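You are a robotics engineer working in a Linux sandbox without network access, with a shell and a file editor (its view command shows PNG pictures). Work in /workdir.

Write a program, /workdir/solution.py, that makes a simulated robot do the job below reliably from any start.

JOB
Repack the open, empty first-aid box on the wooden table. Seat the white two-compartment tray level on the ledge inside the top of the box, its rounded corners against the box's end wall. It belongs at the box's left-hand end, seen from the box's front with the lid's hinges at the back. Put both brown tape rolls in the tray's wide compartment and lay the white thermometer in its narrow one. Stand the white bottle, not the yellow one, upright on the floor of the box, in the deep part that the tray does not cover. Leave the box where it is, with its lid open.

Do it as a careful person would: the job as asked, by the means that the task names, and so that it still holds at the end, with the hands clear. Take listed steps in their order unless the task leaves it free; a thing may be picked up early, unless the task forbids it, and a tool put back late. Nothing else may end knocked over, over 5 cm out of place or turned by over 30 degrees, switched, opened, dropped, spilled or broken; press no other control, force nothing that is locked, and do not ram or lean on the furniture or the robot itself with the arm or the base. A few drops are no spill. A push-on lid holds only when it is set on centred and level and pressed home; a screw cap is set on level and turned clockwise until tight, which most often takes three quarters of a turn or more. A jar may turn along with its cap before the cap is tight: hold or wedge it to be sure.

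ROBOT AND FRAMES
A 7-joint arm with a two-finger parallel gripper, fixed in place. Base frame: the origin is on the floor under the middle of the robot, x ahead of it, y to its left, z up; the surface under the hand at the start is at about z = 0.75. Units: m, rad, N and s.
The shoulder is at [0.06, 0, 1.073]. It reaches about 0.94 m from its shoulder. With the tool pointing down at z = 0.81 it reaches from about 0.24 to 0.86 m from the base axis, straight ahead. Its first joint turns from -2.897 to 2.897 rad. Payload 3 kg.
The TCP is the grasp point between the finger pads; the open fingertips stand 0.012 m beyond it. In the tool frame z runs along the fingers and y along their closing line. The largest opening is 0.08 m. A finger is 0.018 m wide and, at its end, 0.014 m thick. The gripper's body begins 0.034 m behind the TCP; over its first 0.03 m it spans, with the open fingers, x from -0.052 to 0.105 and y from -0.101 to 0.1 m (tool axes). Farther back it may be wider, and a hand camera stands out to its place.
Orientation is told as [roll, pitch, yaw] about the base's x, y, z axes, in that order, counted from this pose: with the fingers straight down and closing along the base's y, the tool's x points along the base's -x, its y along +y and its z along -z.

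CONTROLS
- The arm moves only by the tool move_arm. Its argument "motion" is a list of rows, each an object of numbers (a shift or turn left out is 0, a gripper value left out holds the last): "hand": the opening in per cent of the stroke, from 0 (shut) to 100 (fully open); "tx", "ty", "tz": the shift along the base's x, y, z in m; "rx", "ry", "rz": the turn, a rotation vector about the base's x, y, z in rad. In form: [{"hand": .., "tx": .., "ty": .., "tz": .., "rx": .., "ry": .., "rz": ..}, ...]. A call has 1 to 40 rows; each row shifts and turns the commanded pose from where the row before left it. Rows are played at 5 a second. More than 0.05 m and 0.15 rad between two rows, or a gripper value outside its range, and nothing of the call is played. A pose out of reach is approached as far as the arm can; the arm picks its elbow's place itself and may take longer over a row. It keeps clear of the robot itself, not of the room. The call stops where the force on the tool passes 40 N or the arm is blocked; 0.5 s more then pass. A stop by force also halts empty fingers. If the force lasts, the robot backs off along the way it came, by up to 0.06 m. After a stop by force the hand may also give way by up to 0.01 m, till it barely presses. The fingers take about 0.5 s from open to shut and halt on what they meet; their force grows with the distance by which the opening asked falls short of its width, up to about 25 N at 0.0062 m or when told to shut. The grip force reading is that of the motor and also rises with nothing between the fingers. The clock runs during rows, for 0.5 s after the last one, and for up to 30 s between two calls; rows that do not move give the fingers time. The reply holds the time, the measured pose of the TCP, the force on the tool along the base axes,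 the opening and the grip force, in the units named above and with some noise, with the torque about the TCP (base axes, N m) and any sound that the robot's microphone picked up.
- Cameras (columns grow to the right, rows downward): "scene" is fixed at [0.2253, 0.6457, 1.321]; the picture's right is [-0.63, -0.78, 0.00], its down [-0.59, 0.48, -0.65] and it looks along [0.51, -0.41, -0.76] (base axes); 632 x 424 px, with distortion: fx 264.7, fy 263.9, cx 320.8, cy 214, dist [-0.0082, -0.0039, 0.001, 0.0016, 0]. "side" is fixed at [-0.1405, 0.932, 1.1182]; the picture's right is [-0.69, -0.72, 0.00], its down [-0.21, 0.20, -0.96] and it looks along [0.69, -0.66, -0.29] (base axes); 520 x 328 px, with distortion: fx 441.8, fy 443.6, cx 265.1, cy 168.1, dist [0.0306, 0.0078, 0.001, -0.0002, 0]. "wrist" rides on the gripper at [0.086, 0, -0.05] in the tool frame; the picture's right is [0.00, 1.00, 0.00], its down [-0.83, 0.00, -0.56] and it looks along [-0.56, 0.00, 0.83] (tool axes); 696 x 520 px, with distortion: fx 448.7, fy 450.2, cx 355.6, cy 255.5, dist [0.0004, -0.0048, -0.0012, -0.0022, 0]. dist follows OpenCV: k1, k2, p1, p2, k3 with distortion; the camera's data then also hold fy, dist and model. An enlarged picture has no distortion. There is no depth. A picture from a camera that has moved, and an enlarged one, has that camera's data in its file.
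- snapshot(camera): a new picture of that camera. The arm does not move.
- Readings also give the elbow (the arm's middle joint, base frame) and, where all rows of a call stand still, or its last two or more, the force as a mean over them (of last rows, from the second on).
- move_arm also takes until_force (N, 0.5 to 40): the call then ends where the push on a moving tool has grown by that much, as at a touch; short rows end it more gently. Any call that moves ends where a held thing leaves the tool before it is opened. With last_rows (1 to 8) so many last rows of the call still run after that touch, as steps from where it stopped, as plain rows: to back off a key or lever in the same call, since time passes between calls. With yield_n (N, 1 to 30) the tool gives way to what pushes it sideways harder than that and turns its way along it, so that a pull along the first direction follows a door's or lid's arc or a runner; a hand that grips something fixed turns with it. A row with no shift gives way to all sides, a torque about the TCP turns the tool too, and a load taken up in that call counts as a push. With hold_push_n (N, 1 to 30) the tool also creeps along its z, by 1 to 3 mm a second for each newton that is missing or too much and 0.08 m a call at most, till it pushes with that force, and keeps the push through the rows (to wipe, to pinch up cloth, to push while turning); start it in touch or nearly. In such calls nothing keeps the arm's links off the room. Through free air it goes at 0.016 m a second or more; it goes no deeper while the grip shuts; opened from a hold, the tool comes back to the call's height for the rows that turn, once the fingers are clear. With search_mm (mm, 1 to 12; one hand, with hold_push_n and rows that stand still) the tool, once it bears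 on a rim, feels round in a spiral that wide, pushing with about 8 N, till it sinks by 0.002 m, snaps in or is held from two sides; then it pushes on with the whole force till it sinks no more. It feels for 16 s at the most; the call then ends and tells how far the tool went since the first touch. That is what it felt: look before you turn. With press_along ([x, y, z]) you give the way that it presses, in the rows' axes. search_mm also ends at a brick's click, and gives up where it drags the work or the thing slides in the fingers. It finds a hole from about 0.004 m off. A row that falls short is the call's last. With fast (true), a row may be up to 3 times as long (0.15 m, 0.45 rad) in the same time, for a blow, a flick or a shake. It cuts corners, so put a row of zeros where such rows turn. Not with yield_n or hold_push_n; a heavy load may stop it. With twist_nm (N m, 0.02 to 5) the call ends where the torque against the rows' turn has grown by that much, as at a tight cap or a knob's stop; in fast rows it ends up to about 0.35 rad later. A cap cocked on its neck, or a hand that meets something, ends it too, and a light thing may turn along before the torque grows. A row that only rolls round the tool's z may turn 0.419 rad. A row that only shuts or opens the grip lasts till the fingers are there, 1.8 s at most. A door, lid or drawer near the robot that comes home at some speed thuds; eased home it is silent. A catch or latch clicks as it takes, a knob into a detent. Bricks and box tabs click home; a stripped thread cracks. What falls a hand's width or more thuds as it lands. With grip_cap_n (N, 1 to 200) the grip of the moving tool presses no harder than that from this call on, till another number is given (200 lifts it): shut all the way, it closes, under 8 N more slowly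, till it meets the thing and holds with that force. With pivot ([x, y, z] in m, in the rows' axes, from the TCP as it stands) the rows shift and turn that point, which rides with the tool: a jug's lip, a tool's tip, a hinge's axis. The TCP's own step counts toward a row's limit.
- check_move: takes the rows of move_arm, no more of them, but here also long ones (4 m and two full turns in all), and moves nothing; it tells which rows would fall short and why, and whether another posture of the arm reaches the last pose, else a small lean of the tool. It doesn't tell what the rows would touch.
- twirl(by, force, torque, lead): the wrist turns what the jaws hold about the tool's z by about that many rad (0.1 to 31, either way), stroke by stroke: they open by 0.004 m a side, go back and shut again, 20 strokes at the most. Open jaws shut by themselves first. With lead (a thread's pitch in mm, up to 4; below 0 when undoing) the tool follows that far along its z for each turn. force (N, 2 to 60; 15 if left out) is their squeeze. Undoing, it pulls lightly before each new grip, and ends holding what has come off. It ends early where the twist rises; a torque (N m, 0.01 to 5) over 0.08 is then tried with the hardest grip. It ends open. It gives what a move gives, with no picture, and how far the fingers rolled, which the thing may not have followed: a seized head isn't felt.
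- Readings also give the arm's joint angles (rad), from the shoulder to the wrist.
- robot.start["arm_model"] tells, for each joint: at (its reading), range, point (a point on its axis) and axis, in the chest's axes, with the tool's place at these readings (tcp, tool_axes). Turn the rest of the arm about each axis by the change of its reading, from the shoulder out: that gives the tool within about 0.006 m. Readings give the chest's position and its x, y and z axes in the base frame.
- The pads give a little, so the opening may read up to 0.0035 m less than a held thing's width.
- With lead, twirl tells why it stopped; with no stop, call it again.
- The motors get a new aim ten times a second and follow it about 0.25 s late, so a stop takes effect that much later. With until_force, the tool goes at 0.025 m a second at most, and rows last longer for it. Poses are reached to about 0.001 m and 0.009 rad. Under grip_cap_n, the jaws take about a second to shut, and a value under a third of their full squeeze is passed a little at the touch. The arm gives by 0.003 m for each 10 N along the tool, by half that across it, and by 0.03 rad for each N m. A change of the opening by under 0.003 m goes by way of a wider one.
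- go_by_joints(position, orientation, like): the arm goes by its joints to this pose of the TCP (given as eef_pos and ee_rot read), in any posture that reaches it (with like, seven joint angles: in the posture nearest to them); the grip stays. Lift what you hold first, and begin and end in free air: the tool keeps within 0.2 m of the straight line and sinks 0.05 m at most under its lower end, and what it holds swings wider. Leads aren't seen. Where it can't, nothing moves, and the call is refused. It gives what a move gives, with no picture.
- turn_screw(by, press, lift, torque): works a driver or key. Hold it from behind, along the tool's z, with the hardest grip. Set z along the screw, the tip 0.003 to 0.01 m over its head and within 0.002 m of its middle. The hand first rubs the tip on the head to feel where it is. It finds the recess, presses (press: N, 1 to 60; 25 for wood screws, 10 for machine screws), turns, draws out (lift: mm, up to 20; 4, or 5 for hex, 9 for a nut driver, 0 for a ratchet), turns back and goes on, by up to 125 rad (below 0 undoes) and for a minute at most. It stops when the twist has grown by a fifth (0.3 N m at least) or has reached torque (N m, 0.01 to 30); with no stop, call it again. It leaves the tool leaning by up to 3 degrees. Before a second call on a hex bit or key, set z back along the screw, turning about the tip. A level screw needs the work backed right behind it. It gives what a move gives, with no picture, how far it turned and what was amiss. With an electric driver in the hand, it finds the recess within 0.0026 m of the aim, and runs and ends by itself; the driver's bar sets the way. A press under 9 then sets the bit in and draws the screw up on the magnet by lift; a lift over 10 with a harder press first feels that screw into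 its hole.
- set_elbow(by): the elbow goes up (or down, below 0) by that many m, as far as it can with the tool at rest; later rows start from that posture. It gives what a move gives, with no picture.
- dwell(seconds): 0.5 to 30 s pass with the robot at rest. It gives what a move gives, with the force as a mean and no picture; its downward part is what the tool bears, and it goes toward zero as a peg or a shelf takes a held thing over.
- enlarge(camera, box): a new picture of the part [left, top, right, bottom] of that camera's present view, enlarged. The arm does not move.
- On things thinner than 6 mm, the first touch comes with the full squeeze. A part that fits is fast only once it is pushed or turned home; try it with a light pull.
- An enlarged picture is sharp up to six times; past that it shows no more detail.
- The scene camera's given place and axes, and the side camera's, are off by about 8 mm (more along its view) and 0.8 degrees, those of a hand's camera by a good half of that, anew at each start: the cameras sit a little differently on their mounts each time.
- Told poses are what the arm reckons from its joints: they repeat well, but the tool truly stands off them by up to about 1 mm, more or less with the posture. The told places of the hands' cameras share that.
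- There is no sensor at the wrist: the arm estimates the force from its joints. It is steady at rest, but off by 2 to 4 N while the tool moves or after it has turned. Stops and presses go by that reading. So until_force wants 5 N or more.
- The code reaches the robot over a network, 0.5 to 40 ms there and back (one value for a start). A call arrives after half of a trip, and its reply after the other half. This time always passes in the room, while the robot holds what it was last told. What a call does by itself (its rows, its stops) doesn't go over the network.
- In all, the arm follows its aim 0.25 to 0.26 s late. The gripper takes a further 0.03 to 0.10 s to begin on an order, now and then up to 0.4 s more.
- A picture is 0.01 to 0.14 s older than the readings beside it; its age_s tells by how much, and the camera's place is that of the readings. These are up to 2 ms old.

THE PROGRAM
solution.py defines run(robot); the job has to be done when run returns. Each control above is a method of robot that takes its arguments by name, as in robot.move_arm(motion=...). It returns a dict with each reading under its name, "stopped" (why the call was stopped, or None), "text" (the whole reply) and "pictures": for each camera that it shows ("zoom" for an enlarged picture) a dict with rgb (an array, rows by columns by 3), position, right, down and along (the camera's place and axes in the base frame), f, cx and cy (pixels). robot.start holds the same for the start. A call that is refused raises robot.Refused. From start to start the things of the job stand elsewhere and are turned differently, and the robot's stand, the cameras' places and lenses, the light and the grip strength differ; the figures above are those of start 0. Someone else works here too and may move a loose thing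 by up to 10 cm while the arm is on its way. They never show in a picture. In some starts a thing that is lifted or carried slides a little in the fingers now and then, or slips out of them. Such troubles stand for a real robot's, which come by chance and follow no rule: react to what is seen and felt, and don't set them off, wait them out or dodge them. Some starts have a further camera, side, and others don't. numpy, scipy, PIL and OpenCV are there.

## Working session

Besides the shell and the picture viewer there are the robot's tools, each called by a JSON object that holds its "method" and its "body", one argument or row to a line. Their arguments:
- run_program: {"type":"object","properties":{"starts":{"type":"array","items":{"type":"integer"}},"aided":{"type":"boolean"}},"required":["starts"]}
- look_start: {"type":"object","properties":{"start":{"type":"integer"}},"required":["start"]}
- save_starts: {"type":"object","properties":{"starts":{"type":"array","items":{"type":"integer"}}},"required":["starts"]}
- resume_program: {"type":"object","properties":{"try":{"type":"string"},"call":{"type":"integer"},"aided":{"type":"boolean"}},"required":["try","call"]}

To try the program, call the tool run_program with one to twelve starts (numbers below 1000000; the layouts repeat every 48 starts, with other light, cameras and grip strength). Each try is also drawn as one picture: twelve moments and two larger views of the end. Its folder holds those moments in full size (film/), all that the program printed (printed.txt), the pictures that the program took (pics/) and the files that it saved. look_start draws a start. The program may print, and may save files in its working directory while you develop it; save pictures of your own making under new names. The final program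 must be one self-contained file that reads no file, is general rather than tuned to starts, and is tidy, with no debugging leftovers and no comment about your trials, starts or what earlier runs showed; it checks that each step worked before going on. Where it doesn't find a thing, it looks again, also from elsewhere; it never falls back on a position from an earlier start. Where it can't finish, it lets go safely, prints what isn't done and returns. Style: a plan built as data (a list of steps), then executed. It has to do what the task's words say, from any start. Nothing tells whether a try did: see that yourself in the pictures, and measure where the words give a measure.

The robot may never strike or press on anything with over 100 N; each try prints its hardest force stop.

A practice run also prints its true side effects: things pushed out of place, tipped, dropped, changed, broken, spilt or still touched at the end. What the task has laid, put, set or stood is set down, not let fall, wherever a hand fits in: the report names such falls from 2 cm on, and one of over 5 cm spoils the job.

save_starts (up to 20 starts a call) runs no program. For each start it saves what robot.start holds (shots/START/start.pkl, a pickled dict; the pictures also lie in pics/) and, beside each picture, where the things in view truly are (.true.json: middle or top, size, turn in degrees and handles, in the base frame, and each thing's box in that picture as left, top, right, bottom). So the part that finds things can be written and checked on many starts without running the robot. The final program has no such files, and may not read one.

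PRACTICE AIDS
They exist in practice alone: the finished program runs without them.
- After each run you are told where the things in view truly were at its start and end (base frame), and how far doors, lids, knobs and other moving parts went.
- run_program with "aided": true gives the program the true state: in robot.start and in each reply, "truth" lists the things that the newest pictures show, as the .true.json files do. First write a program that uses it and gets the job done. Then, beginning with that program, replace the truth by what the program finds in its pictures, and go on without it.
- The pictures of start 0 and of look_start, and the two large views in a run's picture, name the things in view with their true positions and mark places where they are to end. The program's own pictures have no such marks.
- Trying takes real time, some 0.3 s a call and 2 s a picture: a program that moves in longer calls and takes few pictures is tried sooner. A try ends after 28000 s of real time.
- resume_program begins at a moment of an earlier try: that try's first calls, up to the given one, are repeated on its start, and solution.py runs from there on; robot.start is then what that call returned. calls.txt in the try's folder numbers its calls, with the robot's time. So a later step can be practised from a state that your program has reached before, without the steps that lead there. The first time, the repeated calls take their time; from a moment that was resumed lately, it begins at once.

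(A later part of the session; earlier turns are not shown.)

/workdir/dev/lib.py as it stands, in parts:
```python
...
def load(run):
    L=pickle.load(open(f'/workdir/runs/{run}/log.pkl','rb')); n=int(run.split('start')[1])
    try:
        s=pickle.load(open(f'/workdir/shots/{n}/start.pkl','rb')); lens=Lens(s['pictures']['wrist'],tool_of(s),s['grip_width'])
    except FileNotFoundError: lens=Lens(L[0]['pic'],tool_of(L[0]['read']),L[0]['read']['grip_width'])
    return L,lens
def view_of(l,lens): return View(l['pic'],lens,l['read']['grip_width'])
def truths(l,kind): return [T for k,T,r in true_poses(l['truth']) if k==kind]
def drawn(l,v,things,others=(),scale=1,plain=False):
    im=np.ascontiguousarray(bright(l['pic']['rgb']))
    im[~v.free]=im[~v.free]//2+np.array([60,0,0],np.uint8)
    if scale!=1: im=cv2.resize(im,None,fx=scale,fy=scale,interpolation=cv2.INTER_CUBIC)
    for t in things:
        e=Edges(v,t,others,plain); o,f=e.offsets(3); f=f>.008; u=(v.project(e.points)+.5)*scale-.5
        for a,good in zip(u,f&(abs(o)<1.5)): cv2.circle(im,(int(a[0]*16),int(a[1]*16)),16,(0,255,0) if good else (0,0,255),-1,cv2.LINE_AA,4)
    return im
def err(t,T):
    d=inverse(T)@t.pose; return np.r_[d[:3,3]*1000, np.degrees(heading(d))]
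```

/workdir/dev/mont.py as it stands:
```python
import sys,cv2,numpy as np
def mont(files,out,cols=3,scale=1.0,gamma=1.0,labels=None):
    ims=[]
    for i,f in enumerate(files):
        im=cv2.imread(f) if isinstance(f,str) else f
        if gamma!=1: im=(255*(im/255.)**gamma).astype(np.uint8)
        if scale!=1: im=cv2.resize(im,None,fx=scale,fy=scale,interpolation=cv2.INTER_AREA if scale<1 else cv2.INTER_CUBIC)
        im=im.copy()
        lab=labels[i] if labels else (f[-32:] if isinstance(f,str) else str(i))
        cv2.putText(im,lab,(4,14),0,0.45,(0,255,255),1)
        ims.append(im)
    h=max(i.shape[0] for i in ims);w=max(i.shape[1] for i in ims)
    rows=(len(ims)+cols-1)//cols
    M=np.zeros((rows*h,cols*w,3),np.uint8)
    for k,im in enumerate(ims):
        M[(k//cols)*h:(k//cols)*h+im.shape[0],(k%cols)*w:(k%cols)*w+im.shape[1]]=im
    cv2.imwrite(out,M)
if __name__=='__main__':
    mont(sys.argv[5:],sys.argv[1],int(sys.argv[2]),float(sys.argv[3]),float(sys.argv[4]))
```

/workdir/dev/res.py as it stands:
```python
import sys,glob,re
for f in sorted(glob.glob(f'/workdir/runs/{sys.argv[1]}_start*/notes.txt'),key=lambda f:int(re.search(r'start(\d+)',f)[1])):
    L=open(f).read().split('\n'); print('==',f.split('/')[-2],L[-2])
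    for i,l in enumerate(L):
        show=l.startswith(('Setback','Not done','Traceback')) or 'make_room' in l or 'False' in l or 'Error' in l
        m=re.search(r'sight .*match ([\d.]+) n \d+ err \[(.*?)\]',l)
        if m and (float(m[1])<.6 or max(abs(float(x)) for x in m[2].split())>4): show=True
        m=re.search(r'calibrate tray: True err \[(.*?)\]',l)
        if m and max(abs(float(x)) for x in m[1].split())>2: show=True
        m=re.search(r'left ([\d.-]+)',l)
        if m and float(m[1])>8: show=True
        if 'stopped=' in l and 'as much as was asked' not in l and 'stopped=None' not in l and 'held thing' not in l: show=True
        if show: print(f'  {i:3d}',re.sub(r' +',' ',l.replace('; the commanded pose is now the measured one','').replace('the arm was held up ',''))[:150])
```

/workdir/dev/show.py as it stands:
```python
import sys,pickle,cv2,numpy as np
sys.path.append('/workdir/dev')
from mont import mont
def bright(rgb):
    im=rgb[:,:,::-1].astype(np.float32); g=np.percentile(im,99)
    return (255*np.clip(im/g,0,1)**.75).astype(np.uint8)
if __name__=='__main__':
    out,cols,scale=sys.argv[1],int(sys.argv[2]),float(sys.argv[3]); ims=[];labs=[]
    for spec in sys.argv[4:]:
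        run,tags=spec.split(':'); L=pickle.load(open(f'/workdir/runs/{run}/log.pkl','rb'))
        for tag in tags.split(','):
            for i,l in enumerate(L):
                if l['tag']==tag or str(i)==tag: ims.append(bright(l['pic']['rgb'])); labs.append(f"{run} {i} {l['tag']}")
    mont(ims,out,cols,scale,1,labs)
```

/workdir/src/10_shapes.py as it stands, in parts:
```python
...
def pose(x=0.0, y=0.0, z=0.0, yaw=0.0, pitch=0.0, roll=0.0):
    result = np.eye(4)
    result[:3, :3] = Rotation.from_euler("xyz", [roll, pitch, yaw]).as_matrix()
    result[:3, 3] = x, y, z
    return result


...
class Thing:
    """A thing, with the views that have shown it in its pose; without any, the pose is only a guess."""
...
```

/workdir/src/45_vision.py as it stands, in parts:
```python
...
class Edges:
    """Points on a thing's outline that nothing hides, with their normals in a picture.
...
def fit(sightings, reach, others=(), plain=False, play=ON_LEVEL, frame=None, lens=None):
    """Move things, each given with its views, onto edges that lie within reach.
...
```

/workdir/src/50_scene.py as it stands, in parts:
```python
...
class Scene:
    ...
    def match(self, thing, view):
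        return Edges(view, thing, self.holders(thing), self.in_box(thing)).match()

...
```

{"method": "run_program", "body": {
  "starts": [1,2,8,13,15,19,23,30],
  "aided": true
}}

```text
start 1: the program ran to its end; ended at 278 s after 180 calls; force stops 0; side effects: none; picture: runs/011_start1/film.png
truly, at the start (base frame, m): lift-out tray middle [0.523, 0.245, 0.766], turned -44.0 degrees; first-aid box ledge top [0.777, 0.294, 0.814], turned -89.0 degrees; plaster tape roll middle [0.499, 0.427, 0.762], turned 34.0 degrees; wide tray well top [0.509, 0.259, 0.753], turned -44.0 degrees; plaster tape roll middle [0.36, 0.623, 0.762], turned -75.0 degrees; digital thermometer middle [0.312, 0.412, 0.755], turned -79.0 degrees; narrow tray well top [0.552, 0.217, 0.753], turned -44.0 degrees; alcohol bottle middle [0.231, 0.319, 0.806], turned 126.0 degrees; bottle cap middle [0.231, 0.319, 0.857], turned 126.0 degrees; long wrapped bandage middle [0.516, 0.084, 0.762]; paper scrap middle [0.578, -0.033, 0.754], its own corners [[0.557, -0.039, 0.75], [0.589, -0.052, 0.75], [0.593, -0.03, 0.755], [0.568, -0.014, 0.75]], 100% lying open; torn foil wrapper middle [0.612, 0.031, 0.753], its own corners [[0.592, 0.102, 0.75], [0.531, 0.041, 0.762], [0.636, -0.049, 0.77], [0.684, 0.022, 0.759]], 100% lying open; torn paper sleeve middle [0.641, 0.064, 0.754], its own corners [[0.612, 0.088, 0.754], [0.63, 0.032, 0.759], [0.674, 0.042, 0.765], [0.654, 0.098, 0.76]], 100% lying open
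truly, at the end (base frame, m): lift-out tray middle [0.776, 0.293, 0.831], turned -90.0 degrees; first-aid box ledge top [0.776, 0.295, 0.814], turned -89.0 degrees; plaster tape roll middle [0.74, 0.314, 0.83], turned 8.0 degrees; wide tray well top [0.776, 0.313, 0.817], turned -90.0 degrees; plaster tape roll middle [0.793, 0.314, 0.83], turned -45.0 degrees; digital thermometer middle [0.776, 0.253, 0.823], turned -180.0 degrees; narrow tray well top [0.776, 0.253, 0.817], turned -90.0 degrees; alcohol bottle middle [0.778, 0.181, 0.809], turned 170.0 degrees; long wrapped bandage middle [0.516, 0.084, 0.762]; torn foil wrapper middle [0.612, 0.031, 0.753], its own corners [[0.592, 0.102, 0.75], [0.531, 0.041, 0.762], [0.636, -0.049, 0.77], [0.684, 0.022, 0.759]], 100% lying open; torn paper sleeve middle [0.641, 0.064, 0.754], its own corners [[0.612, 0.088, 0.754], [0.63, 0.032, 0.759], [0.674, 0.042, 0.765], [0.654, 0.098, 0.76]], 100% lying open; paper scrap middle [0.578, -0.033, 0.754], its own corners [[0.557, -0.039, 0.75], [0.589, -0.052, 0.75], [0.593, -0.03, 0.755], [0.568, -0.014, 0.75]], 100% lying open; bottle cap middle [0.778, 0.181, 0.86], turned 170.0 degrees; bottle cap middle [0.76, -0.043, 0.839], turned -58.0 degrees; clear case lid middle [0.56, -0.148, 0.778], turned to -0.0 degrees (shut 0.0, open 95.0); short wrapped bandage middle [0.671, -0.055, 0.763]
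truly, parts that move: thermometer button slides from 0 (shut) to 1 (open) mm: -0 at the start, -0 to -0 on the way, -0 at the end; clear case lid turns from 0 (shut) to 95 (open) degrees: -0 at the start, -0 to -0 on the way, -0 at the end; red latch turns from 0 (shut) to 70 (open) degrees: 70.7 at the start, 70.7 to 70.7 on the way, 70.7 at the end; first-aid box lid turns from 0 (shut) to 90 (open) degrees: 107.7 at the start, 107.7 to 108.1 on the way, 108.1 at the end; red carry handle turns from 0 (shut) to 90 (open) degrees: 0.3 at the start, 0.3 to 0.4 on the way, 0.4 at the end
The box is packed.

start 2: the program ran to its end; ended at 335 s after 199 calls; force stops 0; side effects: none; picture: runs/011_start2/film.png
truly, at the start (base frame, m): lift-out tray middle [0.574, 0.249, 0.766], turned 58.0 degrees; first-aid box ledge top [0.777, 0.294, 0.814], turned -89.0 degrees; plaster tape roll middle [0.531, 0.438, 0.762], turned -147.0 degrees; wide tray well top [0.563, 0.232, 0.753], turned 58.0 degrees; plaster tape roll middle [0.301, 0.602, 0.762], turned -2.0 degrees; digital thermometer middle [0.385, 0.531, 0.755], turned 99.0 degrees; narrow tray well top [0.595, 0.283, 0.753], turned 58.0 degrees; alcohol bottle middle [0.307, 0.484, 0.806], turned 114.0 degrees; first-aid box well top [0.779, 0.183, 0.753], turned -89.0 degrees; bottle cap middle [0.76, -0.043, 0.839], turned -58.0 degrees; clear case lid middle [0.56, -0.148, 0.778], turned to -0.0 degrees (shut 0.0, open 95.0); carton flap middle [0.649, -0.12, 0.771], turned to -0.0 degrees (shut 0.0, open 88.0); paper scrap middle [0.578, -0.033, 0.754], its own corners [[0.557, -0.039, 0.75], [0.589, -0.052, 0.75], [0.593, -0.03, 0.755], [0.568, -0.014, 0.75]], 100% lying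 open; iodine swab sachet middle [0.57, -0.131, 0.758]; alcohol swab sachet middle [0.575, -0.125, 0.756]; clear plastic case middle [0.559, -0.148, 0.761], turned -118.0 degrees
truly, at the end (base frame, m): lift-out tray middle [0.778, 0.294, 0.831], turned -89.0 degrees; first-aid box ledge top [0.778, 0.296, 0.814], turned -90.0 degrees; plaster tape roll middle [0.742, 0.316, 0.83], turned 162.0 degrees; wide tray well top [0.778, 0.314, 0.817], turned -89.0 degrees; plaster tape roll middle [0.796, 0.315, 0.83], turned 149.0 degrees; digital thermometer middle [0.777, 0.253, 0.823], turned -179.0 degrees; narrow tray well top [0.779, 0.254, 0.817], turned -89.0 degrees; alcohol bottle middle [0.778, 0.183, 0.809], turned -46.0 degrees; first-aid box well top [0.778, 0.185, 0.753], turned -90.0 degrees; long wrapped bandage middle [0.516, 0.084, 0.762]; torn foil wrapper middle [0.612, 0.031, 0.753], its own corners [[0.592, 0.102, 0.75], [0.531, 0.041, 0.762], [0.636, -0.049, 0.77], [0.684, 0.022, 0.759]], 100% lying open; torn paper sleeve middle [0.641, 0.064, 0.754], its own corners [[0.612, 0.088, 0.754], [0.63, 0.032, 0.759], [0.674, 0.042, 0.765], [0.654, 0.098, 0.76]], 100% lying open; paper scrap middle [0.578, -0.033, 0.754], its own corners [[0.557, -0.039, 0.75], [0.589, -0.052, 0.75], [0.593, -0.03, 0.755], [0.568, -0.014, 0.75]], 100% lying open; bottle cap middle [0.778, 0.183, 0.86], turned -46.0 degrees; bottle cap middle [0.76, -0.043, 0.839], turned -58.0 degrees; clear case lid middle [0.56, -0.148, 0.778], turned to -0.0 degrees (shut 0.0, open 95.0)
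truly, parts that move: clear case lid turns from 0 (shut) to 95 (open) degrees: -0 at the start, -0 to -0 on the way, -0 at the end; carton flap turns from 0 (shut) to 88 (open) degrees: -0 at the start, -0 to -0 on the way, -0 at the end; red latch turns from 0 (shut) to 70 (open) degrees: 70.7 at the start, 70.7 to 70.7 on the way, 70.7 at the end; first-aid box lid turns from 0 (shut) to 90 (open) degrees: 107.7 at the start, 107.6 to 108.1 on the way, 108.1 at the end; red carry handle turns from 0 (shut) to 90 (open) degrees: 0.3 at the start, 0.3 to 0.4 on the way, 0.4 at the end; thermometer button slides from 0 (shut) to 1 (open) mm: -0 at the start, -0 to -0 on the way, -0 at the end
The box is packed.

start 8: the program ran to its end; ended at 293 s after 181 calls; force stops 0; side effects: none; picture: runs/011_start8/film.png
truly, at the start (base frame, m): lift-out tray middle [0.575, 0.327, 0.766], turned 0.0 degrees; first-aid box ledge top [0.777, 0.344, 0.814], turned -89.0 degrees; plaster tape roll middle [0.47, 0.684, 0.762], turned -56.0 degrees; wide tray well top [0.555, 0.327, 0.753], turned 0.0 degrees; plaster tape roll middle [0.425, 0.46, 0.762], turned 73.0 degrees; digital thermometer middle [0.392, 0.554, 0.755], turned -127.0 degrees; narrow tray well top [0.615, 0.327, 0.753], turned 0.0 degrees; alcohol bottle middle [0.36, 0.247, 0.806], turned 99.0 degrees; bottle cap middle [0.36, 0.247, 0.857], turned 99.0 degrees; long wrapped bandage middle [0.517, 0.134, 0.762]; paper scrap middle [0.578, 0.017, 0.754], its own corners [[0.557, 0.011, 0.75], [0.589, -0.002, 0.75], [0.593, 0.02, 0.755], [0.568, 0.036, 0.75]], 100% lying open; torn foil wrapper middle [0.612, 0.081, 0.753], its own corners [[0.592, 0.151, 0.75], [0.531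, 0.091, 0.762], [0.636, 0.001, 0.77], [0.684, 0.072, 0.759]], 100% lying open; clear case lid middle [0.559, -0.098, 0.778], turned to -0.0 degrees (shut 0.0, open 95.0); iodine swab sachet middle [0.57, -0.081, 0.758]; alcohol swab sachet middle [0.575, -0.075, 0.756]; torn paper sleeve middle [0.641, 0.114, 0.754], its own corners [[0.612, 0.138, 0.754], [0.63, 0.082, 0.759], [0.674, 0.092, 0.765], [0.654, 0.148, 0.76]], 100% lying open
truly, at the end (base frame, m): lift-out tray middle [0.775, 0.344, 0.831], turned -90.0 degrees; first-aid box ledge top [0.776, 0.345, 0.814], turned -90.0 degrees; plaster tape roll middle [0.746, 0.364, 0.83], turned -98.0 degrees; wide tray well top [0.775, 0.364, 0.817], turned -90.0 degrees; plaster tape roll middle [0.794, 0.365, 0.83], turned 134.0 degrees; digital thermometer middle [0.779, 0.304, 0.823], turned -179.0 degrees; narrow tray well top [0.775, 0.304, 0.817], turned -90.0 degrees; alcohol bottle middle [0.776, 0.234, 0.809], turned -136.0 degrees; long wrapped bandage middle [0.517, 0.134, 0.762]; torn foil wrapper middle [0.612, 0.081, 0.753], its own corners [[0.592, 0.151, 0.75], [0.531, 0.091, 0.762], [0.636, 0.001, 0.77], [0.684, 0.072, 0.759]], 100% lying open; paper scrap middle [0.578, 0.017, 0.754], its own corners [[0.557, 0.011, 0.75], [0.589, -0.002, 0.75], [0.593, 0.02, 0.755], [0.568, 0.036, 0.75]], 100% lying open; torn paper sleeve middle [0.641, 0.114, 0.754], its own corners [[0.612, 0.138, 0.754], [0.63, 0.082, 0.759], [0.674, 0.092, 0.765], [0.654, 0.148, 0.76]], 100% lying open; bottle cap middle [0.776, 0.234, 0.86], turned -136.0 degrees; clear case lid middle [0.559, -0.098, 0.778], turned to -0.0 degrees (shut 0.0, open 95.0); bottle cap middle [0.76, 0.007, 0.839], turned -58.0 degrees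; alcohol swab sachet middle [0.575, -0.075, 0.756]
truly, parts that move: clear case lid turns from 0 (shut) to 95 (open) degrees: -0 at the start, -0 to -0 on the way, -0 at the end; red latch turns from 0 (shut) to 70 (open) degrees: 70.7 at the start, 70.7 to 70.7 on the way, 70.7 at the end; first-aid box lid turns from 0 (shut) to 90 (open) degrees: 107.7 at the start, 107.7 to 108.9 on the way, 108.9 at the end; red carry handle turns from 0 (shut) to 90 (open) degrees: 0.3 at the start, 0.3 to 0.4 on the way, 0.4 at the end; thermometer button slides from 0 (shut) to 1 (open) mm: -0 at the start, -0 to -0 on the way, -0 at the end
The box is packed.

start 13: the program ran to its end; ended at 329 s after 187 calls; force stops 0; side effects: none; picture: runs/011_start13/film.png
truly, at the start (base frame, m): lift-out tray middle [0.57, 0.359, 0.766], turned -160.0 degrees; first-aid box ledge top [0.695, 0.545, 0.814], turned -44.0 degrees; plaster tape roll middle [0.185, 0.584, 0.762], turned -74.0 degrees; wide tray well top [0.589, 0.366, 0.753], turned -160.0 degrees; plaster tape roll middle [0.385, 0.354, 0.762], turned -1.0 degrees; digital thermometer middle [0.161, 0.475, 0.755], turned 102.0 degrees; narrow tray well top [0.532, 0.346, 0.753], turned -160.0 degrees; alcohol bottle middle [0.434, 0.048, 0.806], turned -107.0 degrees; long gauze roll middle [0.515, 0.572, 0.763]; short gauze roll middle [0.572, 0.562, 0.764]; bottle cap middle [0.434, 0.048, 0.857], turned -107.0 degrees
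truly, at the end (base frame, m): lift-out tray middle [0.693, 0.545, 0.831], turned -45.0 degrees; first-aid box ledge top [0.692, 0.546, 0.814], turned -45.0 degrees; plaster tape roll middle [0.654, 0.534, 0.83], turned -19.0 degrees; wide tray well top [0.679, 0.559, 0.817], turned -45.0 degrees; plaster tape roll middle [0.689, 0.574, 0.83], turned 180.0 degrees; digital thermometer middle [0.721, 0.516, 0.823], turned -135.0 degrees; narrow tray well top [0.721, 0.516, 0.817], turned -45.0 degrees; alcohol bottle middle [0.771, 0.463, 0.809], turned 57.0 degrees; long wrapped bandage middle [0.659, 0.213, 0.762]
truly, parts that move: thermometer button slides from 0 (shut) to 1 (open) mm: -0 at the start, -0 to -0 on the way, -0 at the end; red latch turns from 0 (shut) to 70 (open) degrees: 70.7 at the start, 70.7 to 70.7 on the way, 70.7 at the end; first-aid box lid turns from 0 (shut) to 90 (open) degrees: 107.7 at the start, 107.7 to 109.3 on the way, 109.3 at the end; red carry handle turns from 0 (shut) to 90 (open) degrees: 0.3 at the start, 0.3 to 0.4 on the way, 0.4 at the end; clear case lid turns from 0 (shut) to 95 (open) degrees: -0 at the start, -0 to -0 on the way, -0 at the end
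The box is packed.

start 15: the program ran to its end; ended at 306 s after 190 calls; force stops 0; side effects: none; picture: runs/011_start15/film.png
truly, at the start (base frame, m): lift-out tray middle [0.48, 0.205, 0.766], turned -75.0 degrees; first-aid box ledge top [0.777, 0.244, 0.814], turned -89.0 degrees; plaster tape roll middle [0.577, 0.447, 0.762], turned 155.0 degrees; wide tray well top [0.475, 0.224, 0.753], turned -75.0 degrees; plaster tape roll middle [0.261, 0.336, 0.762], turned 19.0 degrees; digital thermometer middle [0.426, 0.466, 0.755], turned 159.0 degrees; narrow tray well top [0.49, 0.166, 0.753], turned -75.0 degrees; alcohol bottle middle [0.25, 0.205, 0.806], turned -77.0 degrees; bottle cap middle [0.25, 0.205, 0.857], turned -77.0 degrees; long wrapped bandage middle [0.516, 0.034, 0.762]; torn foil wrapper middle [0.612, -0.019, 0.753], its own corners [[0.592, 0.052, 0.75], [0.531, -0.009, 0.762], [0.636, -0.099, 0.77], [0.684, -0.028, 0.759]], 100% lying open
truly, at the end (base frame, m): lift-out tray middle [0.778, 0.243, 0.831], turned -88.0 degrees; first-aid box ledge top [0.777, 0.245, 0.814], turned -89.0 degrees; plaster tape roll middle [0.741, 0.263, 0.83], turned 123.0 degrees; wide tray well top [0.777, 0.263, 0.817], turned -88.0 degrees; plaster tape roll middle [0.789, 0.264, 0.83], turned 126.0 degrees; digital thermometer middle [0.779, 0.203, 0.823], turned 0.0 degrees; narrow tray well top [0.779, 0.203, 0.817], turned -88.0 degrees; alcohol bottle middle [0.776, 0.13, 0.809], turned 11.0 degrees; long wrapped bandage middle [0.516, 0.034, 0.762]; thermometer button middle [0.726, 0.203, 0.829], slid to -0.0 (shut 0.0, open 0.001); bottle cap middle [0.776, 0.13, 0.86], turned 11.0 degrees; torn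 foil wrapper middle [0.612, -0.019, 0.753], its own corners [[0.592, 0.052, 0.75], [0.531, -0.009, 0.762], [0.636, -0.099, 0.77], [0.684, -0.028, 0.759]], 100% lying open; torn paper sleeve middle [0.641, 0.014, 0.754], its own corners [[0.612, 0.038, 0.754], [0.63, -0.018, 0.759], [0.674, -0.008, 0.765], [0.654, 0.048, 0.76]], 100% lying open; paper scrap middle [0.578, -0.083, 0.754], its own corners [[0.557, -0.089, 0.75], [0.589, -0.102, 0.75], [0.593, -0.08, 0.755], [0.568, -0.064, 0.75]], 100% lying open; bottle cap middle [0.76, -0.093, 0.839], turned -58.0 degrees; paper scrap middle [0.737, 0.054, 0.753], its own corners [[0.738, 0.077, 0.751], [0.717, 0.049, 0.751], [0.735, 0.032, 0.753], [0.754, 0.059, 0.75]], 100% lying open
truly, parts that move: clear case lid turns from 0 (shut) to 95 (open) degrees: -0 at the start, -0 to -0 on the way, -0 at the end; red latch turns from 0 (shut) to 70 (open) degrees: 70.7 at the start, 70.7 to 70.7 on the way, 70.7 at the end; first-aid box lid turns from 0 (shut) to 90 (open) degrees: 107.7 at the start, 107.7 to 107.8 on the way, 107.8 at the end; red carry handle turns from 0 (shut) to 90 (open) degrees: 0.3 at the start, 0.3 to 0.3 on the way, 0.3 at the end; thermometer button slides from 0 (shut) to 1 (open) mm: -0 at the start, -0 to -0 on the way, -0 at the end
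The box is packed.

start 19: the program ran to its end; ended at 283 s after 161 calls; force stops 0; side effects: digital thermometer was let fall 3 cm into its place; picture: runs/011_start19/film.png
truly, at the start (base frame, m): lift-out tray middle [0.614, 0.307, 0.766], turned -24.0 degrees; first-aid box ledge top [0.827, 0.344, 0.814], turned -89.0 degrees; plaster tape roll middle [0.612, 0.654, 0.762], turned -50.0 degrees; wide tray well top [0.596, 0.315, 0.753], turned -24.0 degrees; plaster tape roll middle [0.358, 0.475, 0.762], turned 11.0 degrees; digital thermometer middle [0.345, 0.674, 0.755], turned 157.0 degrees; narrow tray well top [0.651, 0.291, 0.753], turned -24.0 degrees; alcohol bottle middle [0.349, 0.545, 0.806], turned 66.0 degrees; clear case lid middle [0.61, -0.098, 0.778], turned to -0.0 degrees (shut 0.0, open 95.0); alcohol swab sachet middle [0.596, -0.123, 0.756]; clear plastic case middle [0.609, -0.098, 0.761], turned -118.0 degrees; iodine swab sachet middle [0.62, -0.081, 0.758]; alcohol swab sachet middle [0.625, -0.075, 0.756]; long wrapped bandage middle [0.566, 0.134, 0.762]; paper scrap middle [0.628, 0.017, 0.754], its own corners [[0.607, 0.011, 0.75], [0.639, -0.002, 0.75], [0.643, 0.02, 0.755], [0.618, 0.036, 0.75]], 100% lying open; cough syrup carton middle [0.665, -0.134, 0.771], turned -28.0 degrees
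truly, at the end (base frame, m): lift-out tray middle [0.827, 0.343, 0.831], turned -88.0 degrees; first-aid box ledge top [0.827, 0.345, 0.814], turned -89.0 degrees; plaster tape roll middle [0.821, 0.364, 0.83], turned -17.0 degrees; wide tray well top [0.827, 0.363, 0.817], turned -88.0 degrees; plaster tape roll middle [0.779, 0.362, 0.83], turned -138.0 degrees; digital thermometer middle [0.826, 0.3, 0.823], turned -179.0 degrees; narrow tray well top [0.828, 0.303, 0.817], turned -88.0 degrees; alcohol bottle middle [0.829, 0.229, 0.809], turned -116.0 degrees; long wrapped bandage middle [0.566, 0.134, 0.762]; paper scrap middle [0.628, 0.017, 0.754], its own corners [[0.607, 0.011, 0.75], [0.639, -0.002, 0.75], [0.643, 0.02, 0.755], [0.618, 0.036, 0.75]], 100% lying open; torn foil wrapper middle [0.662, 0.081, 0.753], its own corners [[0.642, 0.152, 0.75], [0.581, 0.091, 0.762], [0.686, 0.001, 0.77], [0.734, 0.072, 0.759]], 100% lying open; torn paper sleeve middle [0.691, 0.114, 0.754], its own corners [[0.662, 0.138, 0.754], [0.68, 0.082, 0.759], [0.724, 0.092, 0.765], [0.704, 0.148, 0.76]], 100% lying open; clear case lid middle [0.61, -0.098, 0.778], turned to -0.0 degrees (shut 0.0, open 95.0); iodine swab sachet middle [0.62, -0.081, 0.758]; alcohol swab sachet middle [0.625, -0.075, 0.756]; bottle cap middle [0.829, 0.229, 0.86], turned -116.0 degrees
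truly, parts that move: clear case lid turns from 0 (shut) to 95 (open) degrees: -0 at the start, -0 to -0 on the way, -0 at the end; red latch turns from 0 (shut) to 70 (open) degrees: 70.7 at the start, 70.7 to 70.7 on the way, 70.7 at the end; first-aid box lid turns from 0 (shut) to 90 (open) degrees: 107.7 at the start, 107.7 to 107.9 on the way, 107.9 at the end; red carry handle turns from 0 (shut) to 90 (open) degrees: 0.3 at the start, 0.3 to 0.4 on the way, 0.4 at the end; thermometer button slides from 0 (shut) to 1 (open) mm: -0 at the start, -0 to -0 on the way, -0 at the end
The box is packed.

start 23: the program ran to its end; ended at 293 s after 167 calls; force stops 0; side effects: none; picture: runs/011_start23/film.png
truly, at the start (base frame, m): lift-out tray middle [0.298, -0.529, 0.766], turned -39.0 degrees; plaster tape roll middle [0.505, -0.664, 0.762], turned 0.0 degrees; wide tray well top [0.282, -0.517, 0.753], turned -39.0 degrees; plaster tape roll middle [0.323, -0.312, 0.762], turned 131.0 degrees; digital thermometer middle [0.628, -0.396, 0.755], turned -176.0 degrees; narrow tray well top [0.329, -0.554, 0.753], turned -39.0 degrees; alcohol bottle middle [0.404, -0.274, 0.806], turned -162.0 degrees; bottle cap middle [0.404, -0.274, 0.857], turned -162.0 degrees; thermometer button middle [0.682, -0.393, 0.762], slid to -0.0 (shut 0.0, open 0.001)
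truly, at the end (base frame, m): lift-out tray middle [0.293, -0.773, 0.831], turned -180.0 degrees; first-aid box ledge top [0.294, -0.773, 0.814], turned 180.0 degrees; plaster tape roll middle [0.314, -0.738, 0.83], turned -135.0 degrees; wide tray well top [0.313, -0.773, 0.817], turned -180.0 degrees; plaster tape roll middle [0.315, -0.785, 0.83], turned 12.0 degrees; digital thermometer middle [0.253, -0.78, 0.823], turned 91.0 degrees; narrow tray well top [0.253, -0.773, 0.817], turned -180.0 degrees; alcohol bottle middle [0.181, -0.774, 0.809], turned -26.0 degrees; long wrapped bandage middle [0.084, -0.517, 0.762]; torn foil wrapper middle [0.031, -0.612, 0.753], its own corners [[0.101, -0.592, 0.75], [0.041, -0.531, 0.762], [-0.049, -0.636, 0.77], [0.022, -0.684, 0.759]], 100% lying open; torn paper sleeve middle [0.064, -0.641, 0.754], its own corners [[0.088, -0.612, 0.754], [0.032, -0.63, 0.759], [0.042, -0.674, 0.765], [0.097, -0.654, 0.76]], 100% lying open; paper scrap middle [-0.033, -0.578, 0.754], its own corners [[-0.039, -0.557, 0.75], [-0.052, -0.589, 0.75], [-0.03, -0.593, 0.755], [-0.014, -0.568, 0.75]], 100% lying open; bottle cap middle [0.181, -0.774, 0.86], turned -26.0 degrees
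truly, parts that move: thermometer button slides from 0 (shut) to 1 (open) mm: -0 at the start, -0 to -0 on the way, -0 at the end; red latch turns from 0 (shut) to 70 (open) degrees: 70.7 at the start, 70.7 to 70.7 on the way, 70.7 at the end; first-aid box lid turns from 0 (shut) to 90 (open) degrees: 107.7 at the start, 107.7 to 110.3 on the way, 110.3 at the end; red carry handle turns from 0 (shut) to 90 (open) degrees: 0.3 at the start, 0.3 to 0.4 on the way, 0.4 at the end
The box is packed.

start 30: the program ran to its end; ended at 291 s after 165 calls; force stops 0; side effects: none; picture: runs/011_start30/film.png
truly, at the start (base frame, m): lift-out tray middle [0.607, 0.264, 0.766], turned -180.0 degrees; first-aid box ledge top [0.777, 0.294, 0.814], turned -89.0 degrees; plaster tape roll middle [0.466, 0.272, 0.762], turned -150.0 degrees; wide tray well top [0.627, 0.264, 0.753], turned -180.0 degrees; plaster tape roll middle [0.437, 0.34, 0.762], turned 171.0 degrees; digital thermometer middle [0.295, 0.464, 0.755], turned 35.0 degrees; narrow tray well top [0.567, 0.264, 0.753], turned -180.0 degrees; alcohol bottle middle [0.364, 0.245, 0.806], turned 25.0 degrees; first-aid box well top [0.779, 0.183, 0.753], turned -89.0 degrees; bottle cap middle [0.364, 0.245, 0.857], turned 25.0 degrees; thermometer button middle [0.252, 0.433, 0.762], slid to -0.0 (shut 0.0, open 0.001)
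truly, at the end (base frame, m): lift-out tray middle [0.778, 0.292, 0.831], turned -89.0 degrees; first-aid box ledge top [0.777, 0.295, 0.814], turned -89.0 degrees; plaster tape roll middle [0.796, 0.314, 0.83], turned 27.0 degrees; wide tray well top [0.778, 0.312, 0.817], turned -89.0 degrees; plaster tape roll middle [0.741, 0.313, 0.83], turned 99.0 degrees; digital thermometer middle [0.778, 0.251, 0.823], turned -179.0 degrees; narrow tray well top [0.779, 0.252, 0.817], turned -89.0 degrees; alcohol bottle middle [0.779, 0.182, 0.809], turned 142.0 degrees; first-aid box well top [0.778, 0.183, 0.753], turned -89.0 degrees; long wrapped bandage middle [0.517, 0.084, 0.762]; torn foil wrapper middle [0.612, 0.031, 0.753], its own corners [[0.592, 0.101, 0.75], [0.531, 0.041, 0.762], [0.636, -0.049, 0.77], [0.684, 0.022, 0.759]], 100% lying open; torn paper sleeve middle [0.641, 0.064, 0.754], its own corners [[0.612, 0.088, 0.754], [0.63, 0.032, 0.759], [0.674, 0.042, 0.765], [0.654, 0.098, 0.76]], 100% lying open; paper scrap middle [0.578, -0.033, 0.754], its own corners [[0.557, -0.039, 0.75], [0.589, -0.052, 0.75], [0.593, -0.03, 0.755], [0.568, -0.014, 0.75]], 100% lying open; bottle cap middle [0.779, 0.182, 0.86], turned 142.0 degrees; bottle cap middle [0.76, -0.043, 0.839], turned -58.0 degrees; clear case lid middle [0.559, -0.148, 0.778], turned to -0.0 degrees (shut 0.0, open 95.0)
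truly, parts that move: thermometer button slides from 0 (shut) to 1 (open) mm: -0 at the start, -0 to -0 on the way, -0 at the end; clear case lid turns from 0 (shut) to 95 (open) degrees: -0 at the start, -0 to -0 on the way, -0 at the end; red latch turns from 0 (shut) to 70 (open) degrees: 70.7 at the start, 70.7 to 70.7 on the way, 70.7 at the end; first-aid box lid turns from 0 (shut) to 90 (open) degrees: 107.7 at the start, 107.7 to 107.8 on the way, 107.8 at the end; red carry handle turns from 0 (shut) to 90 (open) degrees: 0.3 at the start, 0.3 to 0.4 on the way, 0.4 at the end
The box is packed.
```

```bash
cd /workdir && python3 dev/res.py 011
```

```text
== 011_start1 cpu 40.955466259
   56  89 148s p20 sight box box: True match 0.58 n 5 err [ 1.5 -0.9 0. ] yaw -0.3 tilt 0/None
   90 Setback: (stopped in row 1: the held thing left the tool).
== 011_start2 cpu 42.15578972
   39  69 130s p17 sight box box: True match 0.53 n 4 err [2. 0.1 0. ] yaw 0.8 tilt 0/None
   55  97 175s p21 sight box box: True match 0.58 n 5 err [1.7 0.2 0. ] yaw 0.1 tilt 0/None
   71  123 210s p25 sight box box: True match 0.58 n 6 err [1.6 0.2 0. ] yaw 0.0 tilt 0/None
   76  123 210s p25 make_room thermometer
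  110  175 292s p33 sight thermometer thermometer: True match 0.83 n 1 err [-4.4 1.2 -0.5] yaw 0.3 tilt 0/0
  128  198 331s p37 sight thermometer thermometer: True match 0.86 n 2 err [-4.4 1.2 -0.5] yaw 0.2 tilt 0/0
== 011_start8 cpu 43.933311818
   10  28 50s p8 sight box box: True match 0.49 n 1 err [-0.7 -3.4 0. ] yaw -0.1 tilt 0/None
   25  44 78s p13 make_room tray
   34 Setback: the tray has moved.
   39  58 110s p17 sight box box: True match 0.52 n 2 err [ 0. -1.2 0. ] yaw -0.1 tilt 0/None
   55  84 145s p21 sight box box: True match 0.55 n 3 err [ 1.2 -0.2 0. ] yaw 0.3 tilt 0/None
   71  107 176s p25 sight box box: True match 0.50 n 4 err [-1. -0.3 0. ] yaw 0.3 tilt 0/None
   88  130 211s p29 sight box box: True match 0.49 n 5 err [-1.2 -0.4 0. ] yaw 0.4 tilt 0/None
  105  154 246s p33 sight box box: True match 0.48 n 6 err [-1.2 -0.5 0. ] yaw 0.4 tilt 0/None
  109  154 246s p33 sight thermometer thermometer: True match 0.79 n 1 err [ 4.6 -0.2 -0.5] yaw -0.2 tilt 0/0
  124  180 290s p37 sight box box: True match 0.49 n 7 err [-1.2 -0.6 0. ] yaw 0.3 tilt 0/None
  128  180 290s p37 sight thermometer thermometer: True match 0.81 n 2 err [ 4.3 -0.2 -0.5] yaw -0.1 tilt 0/0
== 011_start13 cpu 33.242420358
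   36 Setback: (stopped in row 4: the held thing left the tool).
   56  85 154s p21 sight box box: True match 0.30 n 5 err [0.9 1.2 0. ] yaw 1.0 tilt 0/None
   71  111 196s p25 sight box box: True match 0.37 n 6 err [ 2.7 -1.2 0. ] yaw 0.1 tilt 0/None
   87  137 235s p29 sight box box: True match 0.38 n 7 err [ 2.6 -1.4 0. ] yaw 0.0 tilt 0/None
  104  162 281s p33 sight box box: True match 0.53 n 8 err [ 1.7 -1.5 0. ] yaw -0.2 tilt 0/None
  108  162 281s p33 sight thermometer thermometer: True match 0.72 n 1 err [-5.5 -0. -0.5] yaw 0.7 tilt 0/0
  123  186 325s p37 sight box box: True match 0.52 n 8 err [ 1.2 -1.5 0. ] yaw -0.1 tilt 0/None
  127  186 325s p37 sight thermometer thermometer: True match 0.76 n 2 err [-4.7 0.4 -0.5] yaw 0.3 tilt 0/0
== 011_start15 cpu 42.479908634
   25  46 92s p14 sight box box: True match 0.59 n 3 err [ 1.4 -0.4 0. ] yaw -0.2 tilt 0/None
   40  74 124s p18 sight box box: True match 0.58 n 4 err [ 2.2 -0.5 0. ] yaw -0.3 tilt 0/None
   55  98 162s p22 sight box box: True match 0.58 n 5 err [ 2.1 -0.4 0. ] yaw -0.4 tilt 0/None
   71  119 193s p26 sight box box: True match 0.58 n 6 err [ 1.9 -0.4 0. ] yaw -0.4 tilt 0/None
   88 Setback: (stopped in row 22: the held thing left the tool).
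  105  163 262s p34 sight box box: True match 0.58 n 7 err [ 1.9 -0.4 0. ] yaw -0.4 tilt 0/None
== 011_start19 cpu 33.418854812
    8  23 42s p7 sight box box: True match 0.52 n 1 err [ 1.1 -1.1 0. ] yaw -0.2 tilt 0/None
== 011_start23 cpu 36.986982262
   10  25 41s p7 sight box box: True match 0.57 n 2 err [ 0.8 -1.9 0. ] yaw -0.2 tilt 0/None
   55  92 170s p21 sight box box: True match 0.58 n 5 err [0.8 0.9 0. ] yaw 0.4 tilt 0/None
   71  117 209s p25 sight box box: True match 0.57 n 6 err [0.9 0.9 0. ] yaw 0.3 tilt 0/None
   93  142 246s p29 sight thermometer thermometer: True match 0.76 n 1 err [ 4.8 -0.4 -0.5] yaw 0.3 tilt 0/0
  108  166 290s p33 sight box box: True match 0.59 n 8 err [0.1 0.2 0. ] yaw -0.0 tilt 0/None
  112  166 290s p33 sight thermometer thermometer: True match 0.73 n 2 err [ 5.1 -0.4 -0.5] yaw 0.2 tilt 0/0
== 011_start30 cpu 39.324057159
    9  24 41s p7 sight box box: True match 0.56 n 2 err [-0.7 -1.4 0. ] yaw -0.5 tilt 0/None
  106  164 287s p32 sight box box: True match 0.59 n 8 err [1.3 0.4 0. ] yaw -0.4 tilt 0/None
```

```bash
cd /workdir && grep -h "best_move thermometer" runs/011_start*/notes.txt | awk '{$1="";$2="";$3=""; print}' | uniq | cut -c1-120; sed -n '26,42p' runs/011_start8/notes.txt | cut -c1-140;  sed -n '32,42p' runs/011_start13/notes.txt | cut -c1-140; sed -n '84,92p' runs/011_start15/notes.txt | cut -c1-140; cat > dev/t8.py <<'PYEOF'
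from lib import *
import re
def lens_of(run,L,lens):
    views=[view_of(l,lens) for l in L if l['tag'].startswith('calibrate')]
    l=[l for l in L if l['tag'].startswith('calibrate')][0]
    tray=Thing('tray',truths(l,'tray')[0]); tray.pose[2,3]=.75
    fit([(tray,views+[view_of(l,lens) for l in L if l['tag'].startswith('survey')])],.018,lens=lens)
if __name__=='__main__':
    ims=[]
    for run in ['011_start13','011_start8']:
        L,lens=load(run); lens_of(run,L,lens)
        for l in [l for l in L if l['tag'].startswith('look_into')][:2]:
            v=view_of(l,lens); box=Thing('box',truths(l,'box')[0]); fit([(box,[v])],.005); print(err(box,truths(l,'box')[0]),Edges(v,box).match())
            ims.append(drawn(l,v,[box]))
    mont(ims,'view/a.png',2,1)
PYEOF
python3 dev/t8.py
```

```text
   best_move thermometer: grip [-52. 0. 14.3] z [ 0.1 -0. -1. ] goal [77.7 25.3 83.6]
   best_move thermometer: grip [-52. 0. 14.3] z [-0.1 0. -1. ] goal [72.2 51.7 83.6]
   best_move thermometer: grip [-52. 0. 14.3] z [ 0.1 -0. -1. ] goal [77.8 20.2 83.6]
   best_move thermometer: grip [-10. 0. 13.2] z [ 0. 0. -1.] goal [82.8 30. 84.8]
   best_move thermometer: None
   best_move thermometer: grip [-52. 0. 14.3] z [-0.1 0. -1. ] goal [77.9 25.3 83.6]
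   best_move thermometer: grip [-52. 0. 13.2] z [ 0. 0. -1.] goal [ 25.3 -77.8 83.6]
   best_move thermometer: grip [-52. 0. 14.3] z [-0.1 0. -1. ] goal [77.9 25.1 83.6]
   best_move thermometer: grip [-52. 0. 13.2] z [ 0. 0. -1.] goal [77.6 30.4 83.6]
  44    78s p13 make_room tray
  44    78s p13  best_move tray: grip [-62.   0.  24.] z [-0.  -0.3 -1. ] goal [43.6 -2.  75. ]
  44    78s p13  approach tray
  44    78s p13   best_move tray: grip [-62.   0.  24.] z [-0.  -0.3 -1. ] goal [43.6 -2.  75. ]
  47    97s p14   sight tray tray: True match 0.97 n 8 err [-0.9 -0.4  0.5] yaw 0.4 tilt 0/0
  47    97s p14   best_move tray: grip [-62.   0.  24.] z [-0.  -0.3 -1. ] goal [43.6 -2.  75. ]
  47    97s p14  take tray
  50   101s p15     unmoved? match 0.06/0.58 shift 1.8 n 153 err [69.4 17.4  0.5] yaw -0.6 tilt 0/0
  50   101s p15  let_go tray
Setback: the tray has moved.
  52   103s p15 search tray
  55   107s p16  sight tray tray: True match 0.98 n 1 err [-0.7 -0.5  0.5] yaw 0.0 tilt 0/0
  55   107s p16 best_move tray: grip [19.  0. 24.] z [ 0.  0. -1.] goal [77.4 34.3 81.4]
  55   107s p16 look_into_box 
  58   110s p17  sight box box: True match 0.52 n 2 err [ 0.  -1.2  0. ] yaw -0.1 tilt 0/None
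  58   110s p17 approach tray
  58   110s p17  best_move tray: grip [19.  0. 24.] z [ 0.  0. -1.] goal [77.6 34.2 81.4]
  50    98s p15    unmoved? match 0.96/0.49 shift 0.5 n 48 err [-0.6 -0.4  0.5] yaw 0.1 tilt 0/0
  52   102s p15 set_down tray
   [call 53 t=102.8] stopped=stopped in row 4: the held thing left the tool; the commanded pose is now the measured one force=[1.4, -0.3, -2
  53   103s p15 put_back tray
  53   103s p15 let_go tray
Setback: the arm was held up (stopped in row 4: the held thing left the tool; the commanded pose is now the measured one).
  55   105s p15 search tray
  58   109s p16  sight tray tray: True match 0.99 n 1 err [-0.8 -0.2  0.5] yaw 0.3 tilt 0/0
  58   109s p16 best_move tray: grip [ 19. -20.  24.] z [ 0.   0.1 -1. ] goal [69.5 54.3 81.4]
  58   109s p16 look_into_box 
  61   112s p17  sight box box: True match 0.60 n 4 err [ 0.3 -1.2  0. ] yaw 0.0 tilt 0/None
 130   209s p29    unmoved? match 0.97/0.49 shift 1.2 n 188 err [0.4 0.8 0.5] yaw 0.3 tilt 0/0
 132   212s p29 set_down thermometer
   [call 133 t=216.6] stopped=stopped in row 22: the held thing left the tool; the commanded pose is now the measured one force=[3.6, -5.2, 
 133   217s p29 put_back thermometer
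 133   217s p29 let_go thermometer
Setback: the arm was held up (stopped in row 22: the held thing left the tool; the commanded pose is now the measured one).
 135   220s p29 search thermometer
 138   223s p30  sight thermometer thermometer: True match 0.97 n 1 err [1.1 0.5 0.5] yaw 0.2 tilt 0/0
 138   223s p30 best_move thermometer: grip [-52.    0.   14.3] z [ 0.1 -0.  -1. ] goal [77.8 20.2 83.6]
[ 0.51 -1.26  0.   -0.02] 0.5606936
[ 0.41 -1.06  0.   -0.06] 0.61059904
[-0.8  -1.2   0.   -0.12] 0.53515416
[-0.88 -0.1   0.    0.38] 0.5912236
```

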